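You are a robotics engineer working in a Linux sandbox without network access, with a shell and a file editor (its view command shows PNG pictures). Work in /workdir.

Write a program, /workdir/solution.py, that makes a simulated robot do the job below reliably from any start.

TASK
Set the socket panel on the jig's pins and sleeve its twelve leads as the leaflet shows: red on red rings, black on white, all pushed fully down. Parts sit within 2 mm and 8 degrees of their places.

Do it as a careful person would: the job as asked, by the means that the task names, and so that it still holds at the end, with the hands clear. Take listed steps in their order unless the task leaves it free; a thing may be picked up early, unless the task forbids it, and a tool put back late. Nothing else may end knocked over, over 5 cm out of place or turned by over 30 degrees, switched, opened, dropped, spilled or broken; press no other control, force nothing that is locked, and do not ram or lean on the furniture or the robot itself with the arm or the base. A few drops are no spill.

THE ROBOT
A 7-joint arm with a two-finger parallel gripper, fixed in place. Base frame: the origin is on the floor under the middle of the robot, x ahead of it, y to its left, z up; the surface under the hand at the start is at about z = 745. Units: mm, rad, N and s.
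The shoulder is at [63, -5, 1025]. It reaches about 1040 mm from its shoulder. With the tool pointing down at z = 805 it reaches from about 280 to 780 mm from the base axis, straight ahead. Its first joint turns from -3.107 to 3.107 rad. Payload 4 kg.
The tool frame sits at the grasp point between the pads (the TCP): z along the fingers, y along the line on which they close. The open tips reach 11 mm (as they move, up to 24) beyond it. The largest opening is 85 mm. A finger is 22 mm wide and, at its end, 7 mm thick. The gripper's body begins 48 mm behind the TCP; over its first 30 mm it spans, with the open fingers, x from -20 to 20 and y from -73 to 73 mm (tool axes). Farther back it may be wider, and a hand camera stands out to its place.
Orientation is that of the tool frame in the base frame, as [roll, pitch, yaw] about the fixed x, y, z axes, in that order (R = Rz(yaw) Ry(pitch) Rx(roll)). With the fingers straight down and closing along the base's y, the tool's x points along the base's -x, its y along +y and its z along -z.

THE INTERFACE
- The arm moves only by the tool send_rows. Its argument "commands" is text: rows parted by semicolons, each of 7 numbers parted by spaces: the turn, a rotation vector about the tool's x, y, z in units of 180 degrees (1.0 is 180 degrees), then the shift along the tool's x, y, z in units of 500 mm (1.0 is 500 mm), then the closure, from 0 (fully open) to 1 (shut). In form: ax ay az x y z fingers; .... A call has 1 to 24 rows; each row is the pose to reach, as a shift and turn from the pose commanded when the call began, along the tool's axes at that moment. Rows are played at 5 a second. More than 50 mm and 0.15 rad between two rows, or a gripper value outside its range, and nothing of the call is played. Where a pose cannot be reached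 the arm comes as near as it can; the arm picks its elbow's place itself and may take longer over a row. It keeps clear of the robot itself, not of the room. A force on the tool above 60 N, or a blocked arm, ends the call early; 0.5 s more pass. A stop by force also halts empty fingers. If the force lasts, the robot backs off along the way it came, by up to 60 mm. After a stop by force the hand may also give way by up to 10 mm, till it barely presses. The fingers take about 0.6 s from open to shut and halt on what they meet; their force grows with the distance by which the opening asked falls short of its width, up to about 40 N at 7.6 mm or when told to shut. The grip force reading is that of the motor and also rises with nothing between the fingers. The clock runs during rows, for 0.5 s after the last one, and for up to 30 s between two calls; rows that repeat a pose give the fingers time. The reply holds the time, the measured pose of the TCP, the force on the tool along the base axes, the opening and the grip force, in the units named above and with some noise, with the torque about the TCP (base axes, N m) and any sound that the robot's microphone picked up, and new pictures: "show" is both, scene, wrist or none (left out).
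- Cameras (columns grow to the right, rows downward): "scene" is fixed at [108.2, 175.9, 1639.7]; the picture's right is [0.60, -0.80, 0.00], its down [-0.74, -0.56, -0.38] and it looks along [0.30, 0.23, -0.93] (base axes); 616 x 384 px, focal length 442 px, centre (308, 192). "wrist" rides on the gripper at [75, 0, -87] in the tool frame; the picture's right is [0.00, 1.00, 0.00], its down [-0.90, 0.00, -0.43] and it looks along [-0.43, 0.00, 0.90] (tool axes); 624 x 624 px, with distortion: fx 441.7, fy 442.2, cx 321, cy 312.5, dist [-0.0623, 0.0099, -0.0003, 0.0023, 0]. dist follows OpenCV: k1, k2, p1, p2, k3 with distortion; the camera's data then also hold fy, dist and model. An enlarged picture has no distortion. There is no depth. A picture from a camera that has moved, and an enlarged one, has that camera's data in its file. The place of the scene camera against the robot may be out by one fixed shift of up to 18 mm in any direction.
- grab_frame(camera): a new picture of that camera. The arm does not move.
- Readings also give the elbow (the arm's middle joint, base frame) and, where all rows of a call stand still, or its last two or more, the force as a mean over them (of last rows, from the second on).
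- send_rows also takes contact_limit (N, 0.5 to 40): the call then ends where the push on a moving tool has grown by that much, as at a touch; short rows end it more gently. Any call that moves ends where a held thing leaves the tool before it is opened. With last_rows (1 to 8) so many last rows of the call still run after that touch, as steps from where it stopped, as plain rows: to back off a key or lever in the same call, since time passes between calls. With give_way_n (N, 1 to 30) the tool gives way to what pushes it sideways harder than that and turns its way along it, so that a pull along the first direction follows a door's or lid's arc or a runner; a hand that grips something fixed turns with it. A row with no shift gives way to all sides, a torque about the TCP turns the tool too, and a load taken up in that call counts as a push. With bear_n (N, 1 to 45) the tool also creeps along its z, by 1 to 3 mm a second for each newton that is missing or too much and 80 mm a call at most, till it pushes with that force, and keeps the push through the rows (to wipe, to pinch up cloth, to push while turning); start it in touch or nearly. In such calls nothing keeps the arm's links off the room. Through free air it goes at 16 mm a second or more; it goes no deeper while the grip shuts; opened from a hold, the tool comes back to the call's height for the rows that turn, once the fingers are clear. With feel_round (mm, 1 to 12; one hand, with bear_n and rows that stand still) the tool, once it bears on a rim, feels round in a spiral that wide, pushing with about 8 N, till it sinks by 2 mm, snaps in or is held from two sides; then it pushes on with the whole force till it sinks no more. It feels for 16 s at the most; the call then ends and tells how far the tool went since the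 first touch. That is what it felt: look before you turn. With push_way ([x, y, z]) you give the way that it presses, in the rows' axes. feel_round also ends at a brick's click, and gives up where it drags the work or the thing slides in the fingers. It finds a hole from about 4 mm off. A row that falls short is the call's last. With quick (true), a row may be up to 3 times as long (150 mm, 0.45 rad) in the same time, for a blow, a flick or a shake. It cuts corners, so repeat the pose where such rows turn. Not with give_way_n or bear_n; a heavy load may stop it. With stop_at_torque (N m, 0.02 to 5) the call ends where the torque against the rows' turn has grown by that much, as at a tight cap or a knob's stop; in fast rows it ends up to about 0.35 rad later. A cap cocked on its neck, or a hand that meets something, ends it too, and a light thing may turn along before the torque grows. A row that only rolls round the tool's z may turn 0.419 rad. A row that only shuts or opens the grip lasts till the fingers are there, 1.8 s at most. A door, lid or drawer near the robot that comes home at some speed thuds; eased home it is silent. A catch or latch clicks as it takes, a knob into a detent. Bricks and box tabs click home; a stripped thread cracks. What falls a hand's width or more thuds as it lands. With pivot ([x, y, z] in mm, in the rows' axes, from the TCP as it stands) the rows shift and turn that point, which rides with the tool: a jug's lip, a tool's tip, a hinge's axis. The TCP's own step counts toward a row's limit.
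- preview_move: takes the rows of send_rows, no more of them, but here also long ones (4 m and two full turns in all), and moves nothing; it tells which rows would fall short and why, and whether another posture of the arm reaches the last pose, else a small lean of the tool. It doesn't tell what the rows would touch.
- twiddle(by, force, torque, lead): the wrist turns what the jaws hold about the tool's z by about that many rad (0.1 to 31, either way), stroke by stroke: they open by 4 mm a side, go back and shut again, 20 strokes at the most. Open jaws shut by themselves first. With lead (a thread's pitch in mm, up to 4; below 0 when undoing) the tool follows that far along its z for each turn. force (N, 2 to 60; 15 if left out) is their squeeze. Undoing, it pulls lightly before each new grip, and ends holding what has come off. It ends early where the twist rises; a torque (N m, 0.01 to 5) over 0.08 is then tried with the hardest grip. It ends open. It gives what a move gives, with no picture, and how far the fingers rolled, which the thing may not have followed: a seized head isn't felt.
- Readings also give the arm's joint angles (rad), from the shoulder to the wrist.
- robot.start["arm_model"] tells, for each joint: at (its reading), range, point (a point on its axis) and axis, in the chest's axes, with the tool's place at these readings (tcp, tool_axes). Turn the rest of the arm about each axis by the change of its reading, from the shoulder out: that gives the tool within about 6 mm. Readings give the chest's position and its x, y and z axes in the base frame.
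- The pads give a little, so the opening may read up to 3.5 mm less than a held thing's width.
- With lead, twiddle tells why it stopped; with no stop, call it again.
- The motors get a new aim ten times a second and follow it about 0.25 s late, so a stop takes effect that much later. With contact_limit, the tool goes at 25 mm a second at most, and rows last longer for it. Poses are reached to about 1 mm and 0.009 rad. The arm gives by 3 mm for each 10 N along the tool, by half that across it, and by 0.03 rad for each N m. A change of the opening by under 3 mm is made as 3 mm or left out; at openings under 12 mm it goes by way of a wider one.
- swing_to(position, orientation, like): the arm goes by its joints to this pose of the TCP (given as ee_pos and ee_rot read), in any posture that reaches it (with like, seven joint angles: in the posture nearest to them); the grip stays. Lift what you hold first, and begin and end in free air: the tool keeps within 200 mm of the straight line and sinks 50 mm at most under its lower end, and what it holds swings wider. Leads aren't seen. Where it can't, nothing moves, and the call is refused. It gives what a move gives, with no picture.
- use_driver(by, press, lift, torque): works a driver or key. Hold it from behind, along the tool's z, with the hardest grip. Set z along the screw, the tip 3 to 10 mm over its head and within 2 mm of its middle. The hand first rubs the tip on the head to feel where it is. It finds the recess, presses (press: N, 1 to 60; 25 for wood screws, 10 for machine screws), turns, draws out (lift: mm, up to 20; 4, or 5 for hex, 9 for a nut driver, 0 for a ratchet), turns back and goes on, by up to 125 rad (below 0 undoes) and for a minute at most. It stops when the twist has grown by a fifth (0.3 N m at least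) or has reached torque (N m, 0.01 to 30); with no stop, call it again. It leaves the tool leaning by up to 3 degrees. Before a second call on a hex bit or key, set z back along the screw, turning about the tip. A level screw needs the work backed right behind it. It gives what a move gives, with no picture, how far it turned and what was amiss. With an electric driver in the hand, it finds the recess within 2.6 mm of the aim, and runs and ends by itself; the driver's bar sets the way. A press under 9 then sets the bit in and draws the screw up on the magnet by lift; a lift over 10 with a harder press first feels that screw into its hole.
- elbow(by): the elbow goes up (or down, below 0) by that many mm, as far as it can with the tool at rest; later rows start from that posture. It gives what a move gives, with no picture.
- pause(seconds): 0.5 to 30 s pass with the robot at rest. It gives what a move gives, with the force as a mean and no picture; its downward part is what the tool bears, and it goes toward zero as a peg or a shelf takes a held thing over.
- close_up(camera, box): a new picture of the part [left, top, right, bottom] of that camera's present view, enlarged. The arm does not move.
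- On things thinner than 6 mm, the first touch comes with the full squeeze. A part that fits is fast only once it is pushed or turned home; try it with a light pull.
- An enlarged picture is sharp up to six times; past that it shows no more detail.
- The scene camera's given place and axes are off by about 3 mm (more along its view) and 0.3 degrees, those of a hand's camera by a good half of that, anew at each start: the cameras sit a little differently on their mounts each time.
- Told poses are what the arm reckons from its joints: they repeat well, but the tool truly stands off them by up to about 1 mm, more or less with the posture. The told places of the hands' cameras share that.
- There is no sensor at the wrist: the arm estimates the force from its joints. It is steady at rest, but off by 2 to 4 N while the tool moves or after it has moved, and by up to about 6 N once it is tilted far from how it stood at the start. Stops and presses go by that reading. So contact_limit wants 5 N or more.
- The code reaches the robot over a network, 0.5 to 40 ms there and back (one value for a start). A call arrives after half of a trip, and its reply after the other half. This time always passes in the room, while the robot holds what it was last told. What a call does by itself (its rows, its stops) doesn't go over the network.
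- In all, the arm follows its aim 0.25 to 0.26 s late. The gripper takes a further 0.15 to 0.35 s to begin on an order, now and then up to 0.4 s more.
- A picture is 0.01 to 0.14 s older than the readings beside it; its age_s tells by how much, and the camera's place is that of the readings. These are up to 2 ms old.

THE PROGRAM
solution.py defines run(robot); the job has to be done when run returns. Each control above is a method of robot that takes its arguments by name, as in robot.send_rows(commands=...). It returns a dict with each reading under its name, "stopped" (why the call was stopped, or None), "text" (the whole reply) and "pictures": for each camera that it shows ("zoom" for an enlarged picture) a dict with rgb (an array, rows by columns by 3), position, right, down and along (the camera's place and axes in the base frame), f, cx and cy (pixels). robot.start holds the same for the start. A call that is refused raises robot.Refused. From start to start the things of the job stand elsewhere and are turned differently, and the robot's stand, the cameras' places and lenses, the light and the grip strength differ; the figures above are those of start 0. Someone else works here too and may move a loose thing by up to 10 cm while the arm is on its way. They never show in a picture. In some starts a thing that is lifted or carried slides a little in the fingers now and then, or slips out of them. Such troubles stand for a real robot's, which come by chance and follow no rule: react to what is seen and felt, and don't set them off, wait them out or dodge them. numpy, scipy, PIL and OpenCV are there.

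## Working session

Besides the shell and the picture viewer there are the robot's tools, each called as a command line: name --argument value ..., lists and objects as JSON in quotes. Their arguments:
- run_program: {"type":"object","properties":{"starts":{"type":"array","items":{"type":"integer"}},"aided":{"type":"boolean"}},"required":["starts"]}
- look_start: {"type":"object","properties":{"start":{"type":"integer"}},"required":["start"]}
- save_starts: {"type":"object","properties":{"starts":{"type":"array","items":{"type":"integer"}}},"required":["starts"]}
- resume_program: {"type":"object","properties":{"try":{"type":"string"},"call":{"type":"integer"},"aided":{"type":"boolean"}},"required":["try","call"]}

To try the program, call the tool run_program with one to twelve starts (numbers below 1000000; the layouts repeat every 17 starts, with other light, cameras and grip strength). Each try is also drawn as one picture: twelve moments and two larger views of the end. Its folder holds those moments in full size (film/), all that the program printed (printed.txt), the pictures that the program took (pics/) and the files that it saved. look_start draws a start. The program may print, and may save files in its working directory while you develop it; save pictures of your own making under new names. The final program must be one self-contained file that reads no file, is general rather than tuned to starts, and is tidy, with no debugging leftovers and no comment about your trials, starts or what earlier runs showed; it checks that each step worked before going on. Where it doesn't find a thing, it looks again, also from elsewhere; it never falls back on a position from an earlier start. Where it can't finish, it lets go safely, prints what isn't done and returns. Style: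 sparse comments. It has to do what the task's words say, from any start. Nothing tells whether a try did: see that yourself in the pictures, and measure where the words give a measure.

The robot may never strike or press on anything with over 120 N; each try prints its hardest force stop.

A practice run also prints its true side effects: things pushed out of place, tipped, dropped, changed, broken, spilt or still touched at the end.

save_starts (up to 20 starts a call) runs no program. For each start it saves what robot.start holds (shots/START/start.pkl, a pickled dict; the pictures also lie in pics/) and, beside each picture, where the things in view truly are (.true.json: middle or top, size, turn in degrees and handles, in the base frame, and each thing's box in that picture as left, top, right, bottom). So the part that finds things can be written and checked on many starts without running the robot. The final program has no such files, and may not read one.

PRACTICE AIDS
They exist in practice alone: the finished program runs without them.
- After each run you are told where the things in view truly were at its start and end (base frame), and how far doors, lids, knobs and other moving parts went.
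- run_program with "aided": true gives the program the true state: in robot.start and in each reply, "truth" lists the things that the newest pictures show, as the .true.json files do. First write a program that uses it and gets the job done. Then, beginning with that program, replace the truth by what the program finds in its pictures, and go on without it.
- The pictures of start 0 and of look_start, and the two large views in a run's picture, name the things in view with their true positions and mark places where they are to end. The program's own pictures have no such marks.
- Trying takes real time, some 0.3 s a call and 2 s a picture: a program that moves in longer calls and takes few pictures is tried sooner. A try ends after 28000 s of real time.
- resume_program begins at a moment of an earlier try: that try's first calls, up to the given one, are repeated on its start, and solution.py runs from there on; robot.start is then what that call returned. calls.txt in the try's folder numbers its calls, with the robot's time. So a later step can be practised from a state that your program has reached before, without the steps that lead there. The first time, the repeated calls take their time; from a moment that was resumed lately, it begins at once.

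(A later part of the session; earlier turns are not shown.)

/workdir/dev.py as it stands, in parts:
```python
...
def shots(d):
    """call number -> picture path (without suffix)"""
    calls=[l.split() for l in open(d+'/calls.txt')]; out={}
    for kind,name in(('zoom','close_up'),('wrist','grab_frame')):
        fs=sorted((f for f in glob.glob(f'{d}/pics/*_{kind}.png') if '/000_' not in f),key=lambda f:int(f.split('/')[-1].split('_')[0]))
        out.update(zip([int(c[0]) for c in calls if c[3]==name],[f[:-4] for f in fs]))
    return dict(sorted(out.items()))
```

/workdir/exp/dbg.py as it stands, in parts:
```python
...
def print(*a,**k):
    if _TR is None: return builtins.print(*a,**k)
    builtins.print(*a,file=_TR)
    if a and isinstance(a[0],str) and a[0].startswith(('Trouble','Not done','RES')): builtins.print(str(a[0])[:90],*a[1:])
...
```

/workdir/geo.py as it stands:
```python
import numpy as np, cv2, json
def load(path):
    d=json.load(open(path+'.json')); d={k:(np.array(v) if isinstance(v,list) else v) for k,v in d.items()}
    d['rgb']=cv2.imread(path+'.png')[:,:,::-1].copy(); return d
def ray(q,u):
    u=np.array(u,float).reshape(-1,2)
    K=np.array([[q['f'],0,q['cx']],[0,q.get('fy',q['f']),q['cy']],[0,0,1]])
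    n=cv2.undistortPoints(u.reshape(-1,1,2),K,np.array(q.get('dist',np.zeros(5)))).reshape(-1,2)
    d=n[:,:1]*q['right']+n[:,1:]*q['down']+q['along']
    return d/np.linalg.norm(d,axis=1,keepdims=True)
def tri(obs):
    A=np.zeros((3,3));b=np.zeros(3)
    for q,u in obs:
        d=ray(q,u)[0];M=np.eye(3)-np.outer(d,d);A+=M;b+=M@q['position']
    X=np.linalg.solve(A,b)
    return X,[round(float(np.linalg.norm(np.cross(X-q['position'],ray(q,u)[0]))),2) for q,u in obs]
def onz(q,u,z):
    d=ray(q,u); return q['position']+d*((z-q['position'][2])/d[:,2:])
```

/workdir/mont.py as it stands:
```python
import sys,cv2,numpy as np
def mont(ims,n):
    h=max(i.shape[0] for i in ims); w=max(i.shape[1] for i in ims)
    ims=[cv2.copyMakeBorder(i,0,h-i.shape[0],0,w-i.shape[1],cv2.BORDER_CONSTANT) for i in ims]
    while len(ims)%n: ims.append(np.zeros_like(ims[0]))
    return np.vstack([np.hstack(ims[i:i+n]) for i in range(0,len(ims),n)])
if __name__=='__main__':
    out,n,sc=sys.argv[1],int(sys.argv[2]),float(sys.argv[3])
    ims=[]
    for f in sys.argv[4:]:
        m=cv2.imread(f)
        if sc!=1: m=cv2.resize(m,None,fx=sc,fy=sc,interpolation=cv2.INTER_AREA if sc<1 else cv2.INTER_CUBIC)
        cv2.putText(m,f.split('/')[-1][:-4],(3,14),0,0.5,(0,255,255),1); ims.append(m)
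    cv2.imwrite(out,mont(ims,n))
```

run_program --starts '[534,535,536,537,538,539,540,541,542,543,544,545]'

```text
start 534: the program ran to its end; ended at 1083 s after 671 calls; force stops 0; side effects: none; picture: runs/085_start534/film.png
truly, at the start (base frame, mm): twelve-up socket panel middle [347.0, 300.0, 763.0], turned -55.0 degrees; long black sleeve middle [244.0, 422.0, 749.0], turned -63.0 degrees; long black sleeve middle [270.0, 459.0, 749.0], turned -44.0 degrees; long black sleeve middle [398.0, 381.0, 749.0], turned -154.0 degrees; long black sleeve middle [175.0, 482.0, 749.0], turned -103.0 degrees; long black sleeve middle [603.0, 301.0, 748.0], turned -59.0 degrees; long red sleeve middle [523.0, 432.0, 749.0], turned 54.0 degrees; long red sleeve middle [419.0, 345.0, 749.0], turned 14.0 degrees; long red sleeve middle [618.0, 212.0, 759.0], turned -160.0 degrees; long red sleeve middle [520.0, 341.0, 761.0], turned -120.0 degrees
truly, at the end (base frame, mm):

start 535: the program ran to its end; ended at 998 s after 621 calls; force stops 0; side effects: none; picture: runs/085_start535/film.png
truly, at the start (base frame, mm): twelve-up socket panel middle [310.0, 354.0, 763.0], turned 151.0 degrees; long black sleeve middle [352.0, 613.0, 749.0], turned -10.0 degrees; long black sleeve middle [309.0, 464.0, 749.0], turned 88.0 degrees; long black sleeve middle [329.0, 491.0, 761.0], turned -152.0 degrees; long black sleeve middle [427.0, 361.0, 748.0], turned -114.0 degrees; long black sleeve middle [379.0, 389.0, 749.0], turned 119.0 degrees; long black sleeve middle [510.0, 414.0, 761.0], turned -56.0 degrees; long red sleeve middle [570.0, 400.0, 749.0], turned 79.0 degrees; long red sleeve middle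 [642.0, 301.0, 749.0], turned 137.0 degrees; long red sleeve middle [433.0, 234.0, 749.0], turned -59.0 degrees; long red sleeve middle [722.0, 278.0, 749.0], turned -99.0 degrees; leaflet middle [540.0, 634.0, 878.0], turned -45.0 degrees
truly, at the end (base frame, mm):

start 536: the program ran to its end; ended at 1090 s after 687 calls; force stops 0; side effects: none; picture: runs/085_start536/film.png
truly, at the start (base frame, mm): twelve-up socket panel middle [338.0, 333.0, 763.0], turned -55.0 degrees; long black sleeve middle [356.0, 477.0, 761.0], turned 47.0 degrees; long black sleeve middle [366.0, 624.0, 749.0], turned 127.0 degrees; long black sleeve middle [392.0, 461.0, 761.0], turned 156.0 degrees; long black sleeve middle [205.0, 494.0, 749.0], turned 167.0 degrees; long black sleeve middle [422.0, 525.0, 748.0], turned -72.0 degrees; long red sleeve middle [289.0, 464.0, 749.0], turned -99.0 degrees; long red sleeve middle [630.0, 304.0, 748.0], turned 21.0 degrees; long red sleeve middle [418.0, 339.0, 749.0], turned -125.0 degrees; long red sleeve middle [478.0, 474.0, 749.0], turned -135.0 degrees
truly, at the end (base frame, mm): 
Trouble: the arm was stopped: stopped in row 16: the held thing left the tool; the commanded pose is now the measured one.
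Trouble: the arm was stopped: stopped in row 21: the held thing left the tool; the commanded pose is now the measured one.

start 537: the program ran to its end; ended at 1016 s after 639 calls; force stops 0; side effects: none; picture: runs/085_start537/film.png
truly, at the start (base frame, mm): twelve-up socket panel middle [452.0, 385.0, 763.0], turned 89.0 degrees; long black sleeve middle [246.0, 602.0, 749.0], turned -15.0 degrees; long black sleeve middle [328.0, 510.0, 749.0], turned 77.0 degrees; long black sleeve middle [617.0, 286.0, 749.0], turned -92.0 degrees; long black sleeve middle [476.0, 627.0, 749.0], turned -106.0 degrees; long black sleeve middle [569.0, 586.0, 749.0], turned 137.0 degrees; long black sleeve middle [345.0, 470.0, 748.0], turned -161.0 degrees; long red sleeve middle [565.0, 502.0, 760.0], turned -70.0 degrees; long red sleeve middle [580.0, 230.0, 749.0], turned 161.0 degrees; long red sleeve middle [559.0, 257.0, 749.0], turned 117.0 degrees; long red sleeve middle [651.0, 157.0, 749.0], turned -169.0 degrees
truly, at the end (base frame, mm): twelve-up socket panel middle [567.0, 447.0, 779.0], turned -45.0 degrees; long black sleeve middle [604.0, 392.0, 783.0], turned -86.0 degrees; long black sleeve middle [549.0, 447.0, 783.0], turned -88.0 degrees; long black sleeve middle [567.0, 465.0, 783.0], turned -90.0 degrees; long black sleeve middle [604.0, 428.0, 783.0], turned 101.0 degrees; long black sleeve middle [623.0, 410.0, 783.0], turned -73.0 degrees; long black sleeve middle [567.0, 429.0, 783.0], turned -46.0 degrees; long black sleeve middle [512.0, 484.0, 783.0], turned -172.0 degrees; long black sleeve middle [549.0, 484.0, 783.0], turned -94.0 degrees; long red sleeve middle [531.0, 502.0, 783.0], turned 136.0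 degrees; long red sleeve middle [586.0, 447.0, 783.0], turned -67.0 degrees; long red sleeve middle [586.0, 410.0, 783.0], turned 180.0 degrees; long red sleeve middle [531.0, 465.0, 783.0], turned -84.0 degrees; leaflet middle [637.0, 693.0, 878.0], turned -45.0 degrees
Trouble: the arm was stopped: stopped in row 16: the held thing left the tool; the commanded pose is now the measured one.
Trouble: the arm was stopped: stopped in row 6: the held thing left the tool; the commanded pose is now the measured one.

start 538: the program ran to its end; ended at 966 s after 617 calls; force stops 0; side effects: none; picture: runs/085_start538/film.png
truly, at the start (base frame, mm): twelve-up socket panel middle [476.0, 383.0, 763.0], turned -44.0 degrees; long black sleeve middle [297.0, 518.0, 749.0], turned 121.0 degrees; long black sleeve middle [346.0, 505.0, 749.0], turned -151.0 degrees; long black sleeve middle [247.0, 610.0, 749.0], turned 57.0 degrees; long black sleeve middle [481.0, 453.0, 749.0], turned -156.0 degrees; long black sleeve middle [429.0, 677.0, 749.0], turned -160.0 degrees; long black sleeve middle [717.0, 385.0, 749.0], turned -157.0 degrees; long black sleeve middle [526.0, 241.0, 749.0], turned -7.0 degrees; long red sleeve middle [609.0, 214.0, 749.0], turned -6.0 degrees; long red sleeve middle [610.0, 297.0, 749.0], turned -27.0 degrees; long red sleeve middle [547.0, 489.0, 761.0], turned 131.0 degrees; long red sleeve middle [685.0, 247.0, 759.0], turned 57.0 degrees
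truly, at the end (base frame, mm):

start 539: the program ran to its end; ended at 966 s after 614 calls; force stops 0; side effects: none; picture: runs/085_start539/film.png
truly, at the start (base frame, mm): twelve-up socket panel middle [377.0, 324.0, 763.0], turned -44.0 degrees; long black sleeve middle [407.0, 214.0, 749.0], turned -165.0 degrees; long black sleeve middle [363.0, 454.0, 760.0], turned 121.0 degrees; long black sleeve middle [237.0, 384.0, 749.0], turned -70.0 degrees; long black sleeve middle [288.0, 414.0, 749.0], turned 35.0 degrees; long red sleeve middle [401.0, 384.0, 749.0], turned 92.0 degrees; long red sleeve middle [333.0, 277.0, 749.0], turned 65.0 degrees
truly, at the end (base frame, mm):

start 540: the program ran to its end; ended at 1244 s after 745 calls; force stops 0; side effects: none; picture: runs/085_start540/film.png
truly, at the start (base frame, mm): twelve-up socket panel middle [315.0, 331.0, 763.0], turned 134.0 degrees; long black sleeve middle [203.0, 600.0, 749.0], turned -78.0 degrees; long black sleeve middle [418.0, 373.0, 761.0], turned -40.0 degrees; long black sleeve middle [410.0, 516.0, 749.0], turned -45.0 degrees; long black sleeve middle [494.0, 118.0, 749.0], turned 55.0 degrees; long black sleeve middle [482.0, 340.0, 761.0], turned 63.0 degrees; long black sleeve middle [193.0, 364.0, 749.0], turned -131.0 degrees; long black sleeve middle [381.0, 200.0, 749.0], turned -154.0 degrees; long black sleeve middle [443.0, 337.0, 761.0], turned 154.0 degrees; long red sleeve middle [515.0, 311.0, 761.0], turned -55.0 degrees; long red sleeve middle [639.0, 342.0, 749.0], turned 45.0 degrees; long red sleeve middle [722.0, 191.0, 749.0], turned -172.0 degrees; long red sleeve middle [571.0, 351.0, 749.0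], turned -115.0 degrees
truly, at the end (base frame, mm): 
Trouble: the arm was stopped: stopped in row 6: the held thing left the tool; the commanded pose is now the measured one.

start 541: the program ran to its end; ended at 1137 s after 705 calls; force stops 0; side effects: none; picture: runs/085_start541/film.png
truly, at the start (base frame, mm): twelve-up socket panel middle [391.0, 398.0, 763.0], turned -53.0 degrees; long black sleeve middle [249.0, 486.0, 749.0], turned 43.0 degrees; long black sleeve middle [434.0, 490.0, 761.0], turned -169.0 degrees; long black sleeve middle [310.0, 491.0, 749.0], turned 19.0 degrees; long black sleeve middle [296.0, 728.0, 749.0], turned 93.0 degrees; long black sleeve middle [496.0, 430.0, 760.0], turned -176.0 degrees; long black sleeve middle [524.0, 537.0, 749.0], turned 171.0 degrees; long black sleeve middle [623.0, 457.0, 749.0], turned -32.0 degrees; long black sleeve middle [499.0, 301.0, 749.0], turned 65.0 degrees; long red sleeve middle [530.0, 503.0, 748.0], turned -130.0 degrees; long red sleeve middle [709.0, 300.0, 749.0], turned -15.0 degrees; long red sleeve middle [686.0, 392.0, 749.0], turned -64.0 degrees; long red sleeve middle [434.0, 565.0, 761.0], turned -30.0 degrees
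truly, at the end (base frame, mm): 
Trouble: the arm fell short.
Trouble: the arm was stopped: stopped in row 8: the held thing left the tool; the commanded pose is now the measured one.

start 542: the program ran to its end; ended at 943 s after 599 calls; force stops 0; side effects: none; picture: runs/085_start542/film.png
truly, at the start (base frame, mm): twelve-up socket panel middle [440.0, 306.0, 763.0], turned -49.0 degrees; long black sleeve middle [384.0, 556.0, 759.0], turned 55.0 degrees; long black sleeve middle [458.0, 187.0, 749.0], turned 133.0 degrees; long black sleeve middle [642.0, 274.0, 748.0], turned -63.0 degrees; long black sleeve middle [461.0, 367.0, 749.0], turned -69.0 degrees; long black sleeve middle [447.0, 571.0, 749.0], turned 177.0 degrees; long black sleeve middle [444.0, 417.0, 749.0], turned -16.0 degrees; long black sleeve middle [360.0, 448.0, 749.0], turned -147.0 degrees; long black sleeve middle [503.0, 525.0, 749.0], turned 124.0 degrees; long red sleeve middle [605.0, 149.0, 749.0], turned -86.0 degrees; long red sleeve middle [525.0, 305.0, 749.0], turned -41.0 degrees; long red sleeve middle [750.0, 282.0, 749.0], turned 145.0 degrees; long red sleeve middle [567.0, 197.0, 749.0], turned -172.0 degrees
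truly, at the end (base frame, mm): twelve-up socket panel middle [568.0, 376.0, 779.0], turned -45.0 degrees; long black sleeve middle [568.0, 395.0, 783.0], turned 143.0 degrees; long black sleeve middle [604.0, 321.0, 783.0], turned -91.0 degrees; long black sleeve middle [623.0, 339.0, 783.0], turned -109.0 degrees; long black sleeve middle [549.0, 413.0, 783.0], turned 141.0 degrees; long black sleeve middle [512.0, 413.0, 783.0], turned 106.0 degrees; long black sleeve middle [604.0, 358.0, 783.0], turned 141.0 degrees; long black sleeve middle [568.0, 358.0, 783.0], turned 136.0 degrees; long black sleeve middle [549.0, 376.0, 783.0], turned -81.0 degrees; long red sleeve middle [531.0, 431.0, 783.0], turned 177.0 degrees; long red sleeve middle [586.0, 376.0, 783.0], turned 135.0 degrees; long red sleeve middle [531.0, 395.0, 783.0], turned -85.0 degrees; long red sleeve middle [586.0, 339.0, 783.0], turned 67.0 degrees; leaflet middle [711.0, 603.0, 878.0], turned -60.0 degrees
Trouble: the arm was stopped: stopped in row 12: the held thing left the tool; the commanded pose is now the measured one.

start 543: the program ran to its end; ended at 821 s after 523 calls; force stops 0; side effects: none; picture: runs/085_start543/film.png
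truly, at the start (base frame, mm): twelve-up socket panel middle [478.0, 184.0, 763.0], turned 123.0 degrees; long black sleeve middle [379.0, 575.0, 748.0], turned 67.0 degrees; long black sleeve middle [197.0, 407.0, 749.0], turned 156.0 degrees; long black sleeve middle [181.0, 481.0, 749.0], turned -132.0 degrees; long black sleeve middle [393.0, 386.0, 749.0], turned -72.0 degrees; long black sleeve middle [335.0, 709.0, 749.0], turned 148.0 degrees; long black sleeve middle [125.0, 685.0, 749.0], turned -140.0 degrees; long black sleeve middle [262.0, 499.0, 749.0], turned 30.0 degrees; long black sleeve middle [136.0, 596.0, 749.0], turned -93.0 degrees; long red sleeve middle [299.0, 390.0, 749.0], turned 111.0 degrees; long red sleeve middle [435.0, 611.0, 749.0], turned 13.0 degrees; long red sleeve middle [589.0, 196.0, 749.0], turned -169.0 degrees; long red sleeve middle [345.0, 376.0, 749.0], turned 19.0 degrees
truly, at the end (base frame, mm):

start 544: the program ran to its end; ended at 967 s after 601 calls; force stops 0; side effects: none; picture: runs/085_start544/film.png
truly, at the start (base frame, mm): twelve-up socket panel middle [390.0, 318.0, 763.0], turned -44.0 degrees; long black sleeve middle [447.0, 572.0, 749.0], turned 55.0 degrees; long black sleeve middle [442.0, 500.0, 748.0], turned 141.0 degrees; long black sleeve middle [586.0, 421.0, 749.0], turned -177.0 degrees; long black sleeve middle [530.0, 227.0, 749.0], turned -176.0 degrees; long black sleeve middle [297.0, 412.0, 749.0], turned 163.0 degrees; long black sleeve middle [235.0, 464.0, 749.0], turned 23.0 degrees; long black sleeve middle [527.0, 492.0, 749.0], turned 68.0 degrees; long black sleeve middle [519.0, 330.0, 761.0], turned -120.0 degrees; long red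 sleeve middle [458.0, 494.0, 748.0], turned 78.0 degrees; long red sleeve middle [624.0, 281.0, 748.0], turned -48.0 degrees; long red sleeve middle [465.0, 180.0, 749.0], turned -177.0 degrees; long red sleeve middle [452.0, 338.0, 749.0], turned 109.0 degrees; leaflet middle [602.0, 598.0, 878.0], turned -45.0 degrees
truly, at the end (base frame, mm):

start 545: the program ran to its end; ended at 1060 s after 633 calls; force stops 0; side effects: none; picture: runs/085_start545/film.png
truly, at the start (base frame, mm): twelve-up socket panel middle [470.0, 306.0, 763.0], turned -47.0 degrees; long black sleeve middle [540.0, 312.0, 748.0], turned 31.0 degrees; long black sleeve middle [486.0, 543.0, 749.0], turned 2.0 degrees; long black sleeve middle [357.0, 441.0, 749.0], turned -20.0 degrees; long black sleeve middle [345.0, 509.0, 759.0], turned 163.0 degrees; long black sleeve middle [534.0, 421.0, 761.0], turned -141.0 degrees; long black sleeve middle [397.0, 637.0, 749.0], turned 141.0 degrees; long black sleeve middle [467.0, 603.0, 749.0], turned 79.0 degrees; long black sleeve middle [583.0, 222.0, 749.0], turned -5.0 degrees; long red sleeve middle [721.0, 241.0, 759.0], turned 153.0 degrees; long red sleeve middle [598.0, 327.0, 760.0], turned 152.0 degrees; long red sleeve middle [492.0, 405.0, 760.0], turned -150.0 degrees; long red sleeve middle [606.0, 181.0, 749.0], turned -155.0 degrees
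truly, at the end (base frame, mm): twelve-up socket panel middle [568.0, 376.0, 779.0], turned -45.0 degrees; long black sleeve middle [623.0, 339.0, 783.0], turned -112.0 degrees; long black sleeve middle [549.0, 376.0, 783.0], turned -91.0 degrees; long black sleeve middle [568.0, 395.0, 783.0], turned 176.0 degrees; long black sleeve middle [604.0, 321.0, 783.0], turned -77.0 degrees; long black sleeve middle [604.0, 358.0, 783.0], turned -38.0 degrees; long black sleeve middle [513.0, 413.0, 783.0], turned 136.0 degrees; long black sleeve middle [568.0, 358.0, 783.0], turned 133.0 degrees; long black sleeve middle [549.0, 413.0, 783.0], turned 137.0 degrees; long red sleeve middle [586.0, 376.0, 783.0], turned 137.0 degrees; long red sleeve middle [531.0, 431.0, 783.0], turned -38.0 degrees; long red sleeve middle [586.0, 339.0, 783.0], turned 96.0 degrees; long red sleeve middle [531.0, 395.0, 783.0], turned -94.0 degrees; leaflet middle [709.0, 493.0, 878.0], turned -46.0 degrees
```

```bash
cd /workdir && python meas.py runs/085_start* && cat > ends.py <<'E'
import glob,cv2,sys
from mont import mont
num=lambda s:int(s.split('/')[-1].split('_')[0])
ims=[]
for d in sorted(glob.glob(f'runs/{sys.argv[1]}_*')):
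    m=cv2.imread(sorted(glob.glob(d+'/pics/*wrist.png'),key=num)[-1])[110:600,120:524]; m=cv2.resize(m,None,fx=.6,fy=.6,interpolation=cv2.INTER_AREA)
    cv2.putText(m,d[-3:],(3,16),0,.6,(0,255,255),2); ims.append(m)
cv2.imwrite('v/m1.png',mont(ims,6))
E
python ends.py 085; python - <<'E'
from dev import shots
s=shots('runs/085_start541'); print({k:v.split('/')[-1] for k,v in s.items() if 'wrist' in v})
E
```

```text
085_start534 0.96 [20.1 20.2 19.6 20.  20.3 20.  20.  19.8 19.7 20.3 19.8 20. ] mean 19.98 panel [0.2 0.1] -0.0 deg 0.96
085_start535 0.99 [19.8 19.8 19.3 19.7 20.2 19.5 19.9  nan 19.3 20.2 19.7 19.8] mean 19.75 panel [0.1 0.4] 0.2 deg 0.89
085_start536 1.00 [19.8 20.1 19.8 19.8 20.1 19.3 19.9  nan 19.3 20.1 19.7 19.6] mean 19.78 panel [-0.1  0.1] -0.1 deg 0.89
085_start537 0.97 [19.6 20.  20.3 19.5 19.7 19.6 20.1  nan  nan 19.9  nan  nan] mean 19.84 panel [ 0.5 -0. ] -0.1 deg 0.62
085_start538 0.97 [19.7 20.  20.5 19.6 19.9 19.8 20.4  nan  nan 19.9  nan  nan] mean 19.95 panel [0.7 0.3] -0.0 deg 0.60
085_start539 0.99 [20.1 19.7 19.1 19.5 19.7 20.  20.1 19.6 19.5 19.8 19.3 19.4] mean 19.65 panel [ 0.4 -0.1] -0.1 deg 0.88
085_start540 0.96 [20.2 20.  19.4 19.7 19.9 19.  20.1 19.8 19.3 19.9 19.7 19.9] mean 19.75 panel [ 0.3 -0.1] -0.1 deg 0.90
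085_start541 0.98 [19.7 19.7 19.5 19.9 20.2 19.8 19.8 19.5 19.8 20.2 19.9 19.6] mean 19.80 panel [0.1 0.1] -0.0 deg 0.92
085_start542 0.99 [20.4 19.9 19.6 19.9 20.1 19.  19.9 19.4 19.7 19.9 19.8 19.9] mean 19.80 panel [ 0.6 -0.1] -0.1 deg 0.91
085_start543 0.98 [19.7 19.8 19.4 19.7 19.7 18.9 19.6 20.7 19.3 19.8 19.5 19.8] mean 19.66 panel [0.1 0.1] -0.1 deg 0.90
085_start544 0.98 [20.1 19.9 19.2 19.7 20.1 20.  20.1 19.4 19.2 20.1 19.4 19.5] mean 19.74 panel [ 0.8 -0.1] -0.1 deg 0.88
085_start545 0.99 [20.9 20.1 19.4 19.2 19.9 18.9 20.1 19.9 19.6 19.9 19.4 19.6] mean 19.72 panel [ 0.9 -0.1] -0.0 deg 0.88
{6: '007_wrist', 8: '009_wrist', 10: '012_wrist', 12: '014_wrist', 55: '069_wrist', 72: '090_wrist', 89: '110_wrist', 114: '139_wrist', 117: '143_wrist', 121: '147_wrist', 129: '156_wrist', 134: '161_wrist', 137: '164_wrist', 142: '170_wrist', 145: '173_wrist', 148: '176_wrist', 171: '202_wrist', 175: '206_wrist', 178: '209_wrist', 181: '213_wrist', 184: '216_wrist', 199: '233_wrist', 222: '258_wrist', 303: '344_wrist', 702: '757_wrist'}
```

View /workdir/v/m1.png

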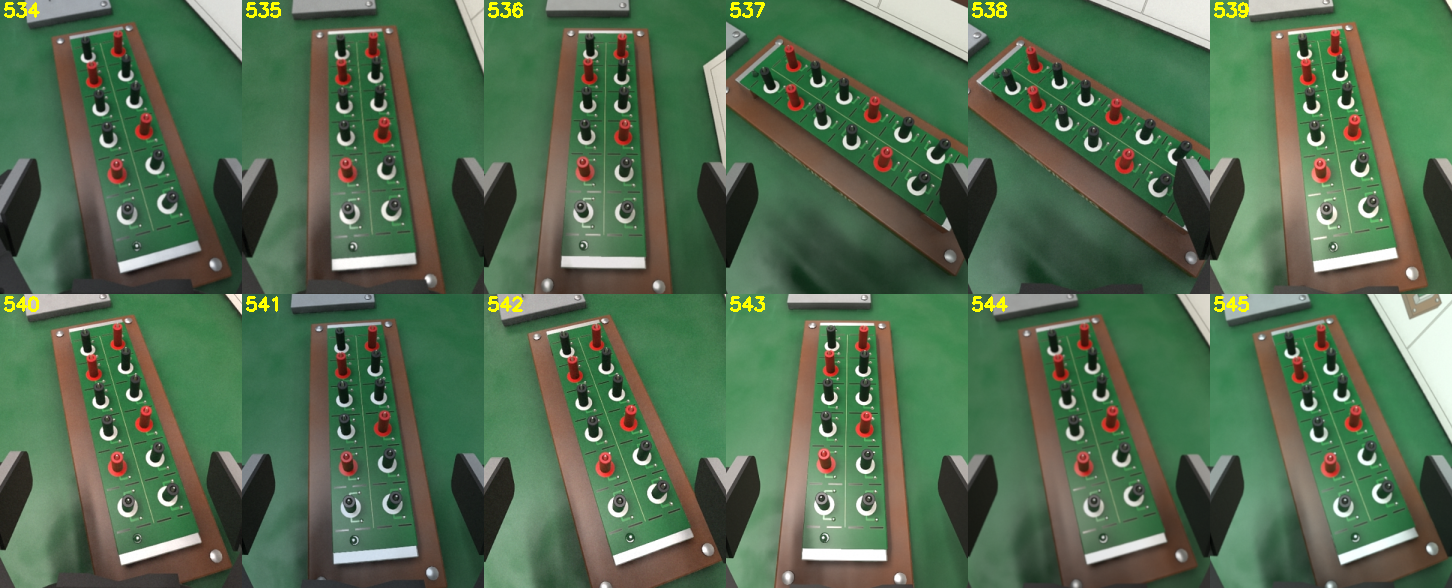

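run_program --starts '[546,547,548,549,550,551,552,553,554,555,556,557]'

```text
start 546: the program ran to its end; ended at 956 s after 614 calls; force stops 0; side effects: none; picture: runs/086_start546/film.png
truly, at the start (base frame, mm): twelve-up socket panel middle [540.0, 173.0, 763.0], turned -155.0 degrees; long black sleeve middle [371.0, 552.0, 749.0], turned 98.0 degrees; long black sleeve middle [320.0, 378.0, 749.0], turned 6.0 degrees; long black sleeve middle [165.0, 628.0, 759.0], turned -89.0 degrees; long black sleeve middle [135.0, 713.0, 749.0], turned -17.0 degrees; long black sleeve middle [42.0, 572.0, 749.0], turned -97.0 degrees; long black sleeve middle [218.0, 519.0, 759.0], turned -70.0 degrees; long black sleeve middle [331.0, 593.0, 749.0], turned 124.0 degrees; long black sleeve middle [276.0, 527.0, 761.0], turned -61.0 degrees; long red sleeve middle [523.0, 439.0, 749.0], turned 124.0 degrees; long red sleeve middle [341.0, 436.0, 761.0], turned 165.0 degrees; long red sleeve middle [278.0, 402.0, 749.0], turned 166.0 degrees; long red sleeve middle [374.0, 409.0, 760.0], turned 163.0 degrees; leaflet middle [570.0, 571.0, 878.0], turned -44.0 degrees
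truly, at the end (base frame, mm):

start 547: the program ran to its end; ended at 850 s after 547 calls; force stops 0; side effects: none; picture: runs/086_start547/film.png
truly, at the start (base frame, mm): twelve-up socket panel middle [382.0, 601.0, 763.0], turned 129.0 degrees; long black sleeve middle [246.0, 687.0, 749.0], turned 29.0 degrees; long black sleeve middle [350.0, 340.0, 749.0], turned -84.0 degrees; long black sleeve middle [269.0, 427.0, 748.0], turned 162.0 degrees; long black sleeve middle [273.0, 352.0, 749.0], turned -172.0 degrees; long black sleeve middle [297.0, 488.0, 758.0], turned 33.0 degrees; long black sleeve middle [209.0, 448.0, 749.0], turned -37.0 degrees; long black sleeve middle [363.0, 301.0, 749.0], turned 5.0 degrees; long black sleeve middle [486.0, 538.0, 749.0], turned -30.0 degrees; long red sleeve middle [756.0, 189.0, 749.0], turned -162.0 degrees; long red sleeve middle [530.0, 480.0, 749.0], turned 113.0 degrees; long red sleeve middle [663.0, 381.0, 749.0], turned -95.0 degrees; long red sleeve middle [361.0, 250.0, 749.0], turned 7.0 degrees
truly, at the end (base frame, mm):

start 548: the program ran to its end; ended at 974 s after 617 calls; force stops 0; side effects: none; picture: runs/086_start548/film.png
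truly, at the start (base frame, mm): twelve-up socket panel middle [450.0, 243.0, 763.0], turned -46.0 degrees; long black sleeve middle [109.0, 552.0, 749.0], turned 39.0 degrees; long black sleeve middle [243.0, 736.0, 749.0], turned 6.0 degrees; long black sleeve middle [191.0, 658.0, 748.0], turned -18.0 degrees; long black sleeve middle [348.0, 404.0, 749.0], turned 174.0 degrees; long black sleeve middle [175.0, 688.0, 749.0], turned -51.0 degrees; long black sleeve middle [149.0, 559.0, 749.0], turned -8.0 degrees; long black sleeve middle [239.0, 547.0, 759.0], turned -98.0 degrees; long black sleeve middle [379.0, 608.0, 749.0], turned 110.0 degrees; long red sleeve middle [372.0, 373.0, 749.0], turned 45.0 degrees; long red sleeve middle [457.0, 523.0, 749.0], turned 21.0 degrees; long red sleeve middle [411.0, 554.0, 748.0], turned -126.0 degrees; long red sleeve middle [487.0, 122.0, 749.0], turned -27.0 degrees; probe block middle [843.0, 1.0, 760.0], turned -39.0 degrees
truly, at the end (base frame, mm): 
Trouble: the arm was stopped: stopped in row 5: the held thing left the tool; the commanded pose is now the measured one.

start 549: the program ran to its end; ended at 858 s after 549 calls; force stops 0; side effects: none; picture: runs/086_start549/film.png
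truly, at the start (base frame, mm): twelve-up socket panel middle [481.0, 209.0, 763.0], turned -16.0 degrees; long red sleeve middle [677.0, 155.0, 749.0], turned 142.0 degrees; long red sleeve middle [640.0, 387.0, 749.0], turned 116.0 degrees
truly, at the end (base frame, mm):

start 550: the program ran to its end; ended at 1050 s after 639 calls; force stops 0; side effects: none; picture: runs/086_start550/film.png
truly, at the start (base frame, mm): twelve-up socket panel middle [384.0, 446.0, 763.0], turned -42.0 degrees; long black sleeve middle [256.0, 503.0, 749.0], turned -6.0 degrees; long black sleeve middle [474.0, 460.0, 749.0], turned -170.0 degrees; long black sleeve middle [547.0, 273.0, 749.0], turned 174.0 degrees; long black sleeve middle [360.0, 375.0, 749.0], turned 25.0 degrees; long black sleeve middle [483.0, 508.0, 761.0], turned -59.0 degrees; long black sleeve middle [367.0, 563.0, 759.0], turned 70.0 degrees; long black sleeve middle [523.0, 476.0, 761.0], turned 90.0 degrees; long black sleeve middle [570.0, 425.0, 760.0], turned 171.0 degrees; long red sleeve middle [518.0, 315.0, 749.0], turned -141.0 degrees; long red sleeve middle [545.0, 348.0, 749.0], turned 62.0 degrees; long red sleeve middle [695.0, 390.0, 749.0], turned -97.0 degrees; long red sleeve middle [572.0, 480.0, 761.0], turned -110.0 degrees
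truly, at the end (base frame, mm):

start 551: the program ran to its end; ended at 1057 s after 650 calls; force stops 0; side effects: none; picture: runs/086_start551/film.png
truly, at the start (base frame, mm): twelve-up socket panel middle [347.0, 300.0, 763.0], turned -55.0 degrees; long black sleeve middle [244.0, 422.0, 749.0], turned -63.0 degrees; long black sleeve middle [353.0, 549.0, 759.0], turned 82.0 degrees; long black sleeve middle [256.0, 509.0, 749.0], turned 97.0 degrees; long black sleeve middle [270.0, 459.0, 749.0], turned -44.0 degrees; long black sleeve middle [398.0, 381.0, 749.0], turned -154.0 degrees; long black sleeve middle [175.0, 482.0, 749.0], turned -103.0 degrees; long black sleeve middle [307.0, 545.0, 759.0], turned 24.0 degrees; long black sleeve middle [603.0, 301.0, 748.0], turned -59.0 degrees; long red sleeve middle [523.0, 432.0, 749.0], turned 54.0 degrees; long red sleeve middle [419.0, 345.0, 749.0], turned 14.0 degrees; long red sleeve middle [618.0, 212.0, 759.0], turned -160.0 degrees; long red sleeve middle [520.0, 341.0, 761.0], turned -120.0 degrees
truly, at the end (base frame, mm):

start 552: the program ran to its end; ended at 924 s after 587 calls; force stops 0; side effects: none; picture: runs/086_start552/film.png
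truly, at the start (base frame, mm): twelve-up socket panel middle [310.0, 354.0, 763.0], turned 151.0 degrees; long black sleeve middle [352.0, 613.0, 749.0], turned -10.0 degrees; long black sleeve middle [309.0, 464.0, 749.0], turned 88.0 degrees; long black sleeve middle [329.0, 491.0, 761.0], turned -152.0 degrees; long black sleeve middle [427.0, 361.0, 748.0], turned -114.0 degrees; long black sleeve middle [379.0, 389.0, 749.0], turned 119.0 degrees; long black sleeve middle [510.0, 414.0, 761.0], turned -56.0 degrees; long black sleeve middle [319.0, 760.0, 749.0], turned -132.0 degrees; long black sleeve middle [282.0, 740.0, 749.0], turned -116.0 degrees; long red sleeve middle [570.0, 400.0, 749.0], turned 79.0 degrees; long red sleeve middle [433.0, 234.0, 749.0], turned -59.0 degrees; long red sleeve middle [722.0, 278.0, 749.0], turned -99.0 degrees
truly, at the end (base frame, mm):

start 553: the program ran to its end; ended at 1102 s after 688 calls; force stops 0; side effects: none; picture: runs/086_start553/film.png
truly, at the start (base frame, mm): twelve-up socket panel middle [338.0, 333.0, 763.0], turned -55.0 degrees; long black sleeve middle [356.0, 478.0, 761.0], turned 47.0 degrees; long black sleeve middle [408.0, 554.0, 749.0], turned -171.0 degrees; long black sleeve middle [366.0, 624.0, 749.0], turned 127.0 degrees; long black sleeve middle [198.0, 768.0, 749.0], turned 171.0 degrees; long black sleeve middle [392.0, 461.0, 761.0], turned 156.0 degrees; long black sleeve middle [381.0, 582.0, 749.0], turned -140.0 degrees; long black sleeve middle [205.0, 494.0, 749.0], turned 167.0 degrees; long black sleeve middle [422.0, 525.0, 748.0], turned -72.0 degrees; long red sleeve middle [289.0, 464.0, 749.0], turned -99.0 degrees; long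 red sleeve middle [630.0, 304.0, 748.0], turned 21.0 degrees; long red sleeve middle [418.0, 339.0, 749.0], turned -125.0 degrees; long red sleeve middle [478.0, 474.0, 749.0], turned -135.0 degrees; leaflet middle [620.0, 516.0, 878.0], turned -46.0 degrees
truly, at the end (base frame, mm): 
Trouble: the arm was stopped: stopped in row 6: the held thing left the tool; the commanded pose is now the measured one.

start 554: the program ran to its end; ended at 1000 s after 614 calls; force stops 0; side effects: none; picture: runs/086_start554/film.png
truly, at the start (base frame, mm): twelve-up socket panel middle [452.0, 385.0, 763.0], turned 89.0 degrees; long black sleeve middle [246.0, 602.0, 749.0], turned -15.0 degrees; long black sleeve middle [328.0, 510.0, 749.0], turned 77.0 degrees; long black sleeve middle [598.0, 528.0, 749.0], turned -108.0 degrees; long black sleeve middle [617.0, 286.0, 749.0], turned -92.0 degrees; long black sleeve middle [476.0, 627.0, 749.0], turned -106.0 degrees; long black sleeve middle [304.0, 651.0, 749.0], turned 75.0 degrees; long black sleeve middle [569.0, 586.0, 749.0], turned 137.0 degrees; long black sleeve middle [345.0, 470.0, 748.0], turned -161.0 degrees; long red sleeve middle [565.0, 502.0, 760.0], turned -70.0 degrees; long red sleeve middle [580.0, 230.0, 749.0], turned 161.0 degrees; long red sleeve middle [559.0, 257.0, 749.0], turned 117.0 degrees; long red sleeve middle [651.0, 157.0, 749.0], turned -169.0 degrees
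truly, at the end (base frame, mm): 
Trouble: the arm was stopped: stopped in row 6: the held thing left the tool; the commanded pose is now the measured one.

start 555: the program ran to its end; ended at 1249 s after 778 calls; force stops 0; side effects: none; picture: runs/086_start555/film.png
truly, at the start (base frame, mm): twelve-up socket panel middle [476.0, 383.0, 763.0], turned -44.0 degrees; long black sleeve middle [297.0, 518.0, 749.0], turned 121.0 degrees; long black sleeve middle [346.0, 505.0, 749.0], turned -151.0 degrees; long black sleeve middle [481.0, 453.0, 749.0], turned -156.0 degrees; long black sleeve middle [435.0, 558.0, 759.0], turned 82.0 degrees; long black sleeve middle [717.0, 385.0, 749.0], turned -157.0 degrees; long black sleeve middle [526.0, 241.0, 749.0], turned -7.0 degrees; long red sleeve middle [609.0, 214.0, 749.0], turned -6.0 degrees; long red sleeve middle [610.0, 297.0, 749.0], turned -27.0 degrees; long red sleeve middle [547.0, 489.0, 761.0], turned 131.0 degrees; long red sleeve middle [685.0, 247.0, 759.0], turned 57.0 degrees
truly, at the end (base frame, mm): 
Trouble: the arm was stopped: stopped in row 12: the held thing left the tool; the commanded pose is now the measured one.
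Trouble: the arm was stopped: stopped in row 18: the held thing left the tool; the commanded pose is now the measured one.
Trouble: the arm was stopped: stopped in row 6: the held thing left the tool; the commanded pose is now the measured one.

start 556: the program ran to its end; ended at 913 s after 586 calls; force stops 0; side effects: none; picture: runs/086_start556/film.png
truly, at the start (base frame, mm): twelve-up socket panel middle [377.0, 324.0, 763.0], turned -44.0 degrees; long black sleeve middle [407.0, 214.0, 749.0], turned -165.0 degrees; long black sleeve middle [363.0, 454.0, 760.0], turned 121.0 degrees; long black sleeve middle [337.0, 623.0, 749.0], turned -112.0 degrees; long black sleeve middle [320.0, 596.0, 748.0], turned 46.0 degrees; long black sleeve middle [438.0, 592.0, 749.0], turned 86.0 degrees; long black sleeve middle [237.0, 384.0, 749.0], turned -70.0 degrees; long black sleeve middle [495.0, 453.0, 749.0], turned -106.0 degrees; long black sleeve middle [288.0, 414.0, 749.0], turned 35.0 degrees; long red sleeve middle [401.0, 384.0, 749.0], turned 92.0 degrees; long red sleeve middle [441.0, 410.0, 761.0], turned -25.0 degrees; long red sleeve middle [701.0, 314.0, 749.0], turned 112.0 degrees; long red sleeve middle [333.0, 277.0, 749.0], turned 65.0 degrees
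truly, at the end (base frame, mm): twelve-up socket panel middle [462.0, 412.0, 779.0], turned -45.0 degrees; long black sleeve middle [498.0, 356.0, 783.0], turned -70.0 degrees; long black sleeve middle [462.0, 430.0, 783.0], turned -76.0 degrees; long black sleeve middle [443.0, 412.0, 783.0], turned -39.0 degrees; long black sleeve middle [498.0, 393.0, 783.0], turned -144.0 degrees; long black sleeve middle [462.0, 393.0, 783.0], turned -43.0 degrees; long black sleeve middle [443.0, 448.0, 783.0], turned -40.0 degrees; long black sleeve middle [517.0, 375.0, 783.0], turned -49.0 degrees; long black sleeve middle [406.0, 448.0, 783.0], turned -47.0 degrees; long red sleeve middle [480.0, 412.0, 783.0], turned -35.0 degrees; long red sleeve middle [425.0, 467.0, 783.0], turned -42.0 degrees; long red sleeve middle [425.0, 430.0, 783.0], turned -45.0 degrees; long red sleeve middle [480.0, 375.0, 783.0], turned 137.0 degrees; leaflet middle [668.0, 561.0, 878.0], turned -44.0 degrees
Trouble: the arm fell short.

start 557: the program ran to its end; ended at 1081 s after 658 calls; force stops 0; side effects: none; picture: runs/086_start557/film.png
truly, at the start (base frame, mm): twelve-up socket panel middle [315.0, 331.0, 763.0], turned 134.0 degrees; long black sleeve middle [418.0, 373.0, 761.0], turned -40.0 degrees; long black sleeve middle [410.0, 516.0, 749.0], turned -45.0 degrees; long black sleeve middle [494.0, 118.0, 749.0], turned 55.0 degrees; long black sleeve middle [482.0, 340.0, 761.0], turned 63.0 degrees; long black sleeve middle [193.0, 364.0, 749.0], turned -131.0 degrees; long black sleeve middle [381.0, 200.0, 749.0], turned -154.0 degrees; long black sleeve middle [443.0, 337.0, 761.0], turned 154.0 degrees; long red sleeve middle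 [515.0, 311.0, 761.0], turned -55.0 degrees; long red sleeve middle [639.0, 342.0, 749.0], turned 45.0 degrees; long red sleeve middle [722.0, 191.0, 749.0], turned -172.0 degrees; long red sleeve middle [571.0, 351.0, 749.0], turned -115.0 degrees; leaflet middle [655.0, 512.0, 878.0], turned -41.0 degrees
truly, at the end (base frame, mm):
```

```bash
cd /workdir && python meas.py runs/086_start* | cut -c5- && python ends.py 086; for r in 086_start556 085_start541; do awk '{print $1,$2,$4}' runs/$r/calls.txt | sed -n '1,14p' | tr '\n' ';'; echo; done
```

```text
start546 0.99 [19.7 19.9 19.4 19.7 19.9 19.1 19.8  nan 19.3 20.  19.6 20. ] mean 19.68 panel [0.3 0.5] 0.1 deg 0.88
start547 1.00 [19.8 19.7 19.4 19.9 20.1 19.1 19.8 19.4 19.7 20.1 19.7 19.8] mean 19.71 panel [0.3 0. ] -0.0 deg 0.90
start548 0.99 [19.8 19.9 19.3 19.7 19.8 18.8 19.8  nan 19.7 19.9 19.4 20.6] mean 19.70 panel [ 0.1 -0. ] -0.0 deg 0.86
start549 0.99 [19.8 19.7 19.4 19.8 20.1 19.4 19.9 19.4 19.6 20.1 19.6 19.8] mean 19.71 panel [0.1 0.1] -0.1 deg 0.93
start550 1.00 [19.5 20.  19.8 19.9 20.  20.  20.   nan  nan 20.1  nan  nan] mean 19.91 panel [0.5 0.2] -0.1 deg 0.60
start551 1.00 [20.1 19.8 19.3 19.5 19.9 19.3 20.1 19.8 19.1 20.  19.5 19.7] mean 19.68 panel [ 0.8 -0.1] -0.0 deg 0.91
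start552 0.99 [19.7 19.6 19.3 19.7 20.  19.2 19.7  nan 19.4 20.  19.6 19.9] mean 19.64 panel [0.1 0. ] -0.0 deg 0.88
start553 0.99 [19.6 19.7 19.6 19.6 20.  18.9 19.8  nan 19.8 20.1 19.6 20.4] mean 19.72 panel [0.2 0.4] 0.2 deg 0.87
start554 0.98 [19.5 19.9 19.7 19.9 19.9 19.6 20.1  nan  nan 20.   nan  nan] mean 19.84 panel [0.4 0.2] -0.1 deg 0.62
start555 0.98 [19.6 20.  19.5 19.8 19.9 19.6 20.2  nan  nan 20.   nan  nan] mean 19.84 panel [0.5 0.1] -0.0 deg 0.64
start556 1.00 [20.  19.6 19.5 19.9 20.1 19.6 19.9  nan 19.7 20.  19.8 19.8] mean 19.80 panel [0.7 0.1] -0.0 deg 0.90
start557 1.00 [20.3 20.1 19.5 19.6 19.9 18.7 20.  19.8 19.6 19.9 19.6 19.8] mean 19.74 panel [ 0.2 -0.1] -0.1 deg 0.88
1 1.2 send_rows;2 5.8 send_rows;3 5.8 grab_frame;4 9.5 send_rows;5 9.5 grab_frame;6 12.2 send_rows;7 12.2 grab_frame;8 14.8 send_rows;9 14.8 grab_frame;10 35.2 preview_move;11 40.2 send_rows;12 41.7 send_rows;13 43.6 send_rows;14 43.6 close_up;
1 1.2 send_rows;2 2.4 send_rows;3 3.5 send_rows;4 7.9 send_rows;5 8.7 elbow;6 8.8 grab_frame;7 12.4 send_rows;8 12.4 grab_frame;9 15.1 send_rows;10 15.1 grab_frame;11 17.8 send_rows;12 17.8 grab_frame;13 37.7 preview_move;14 42.7 send_rows;
```

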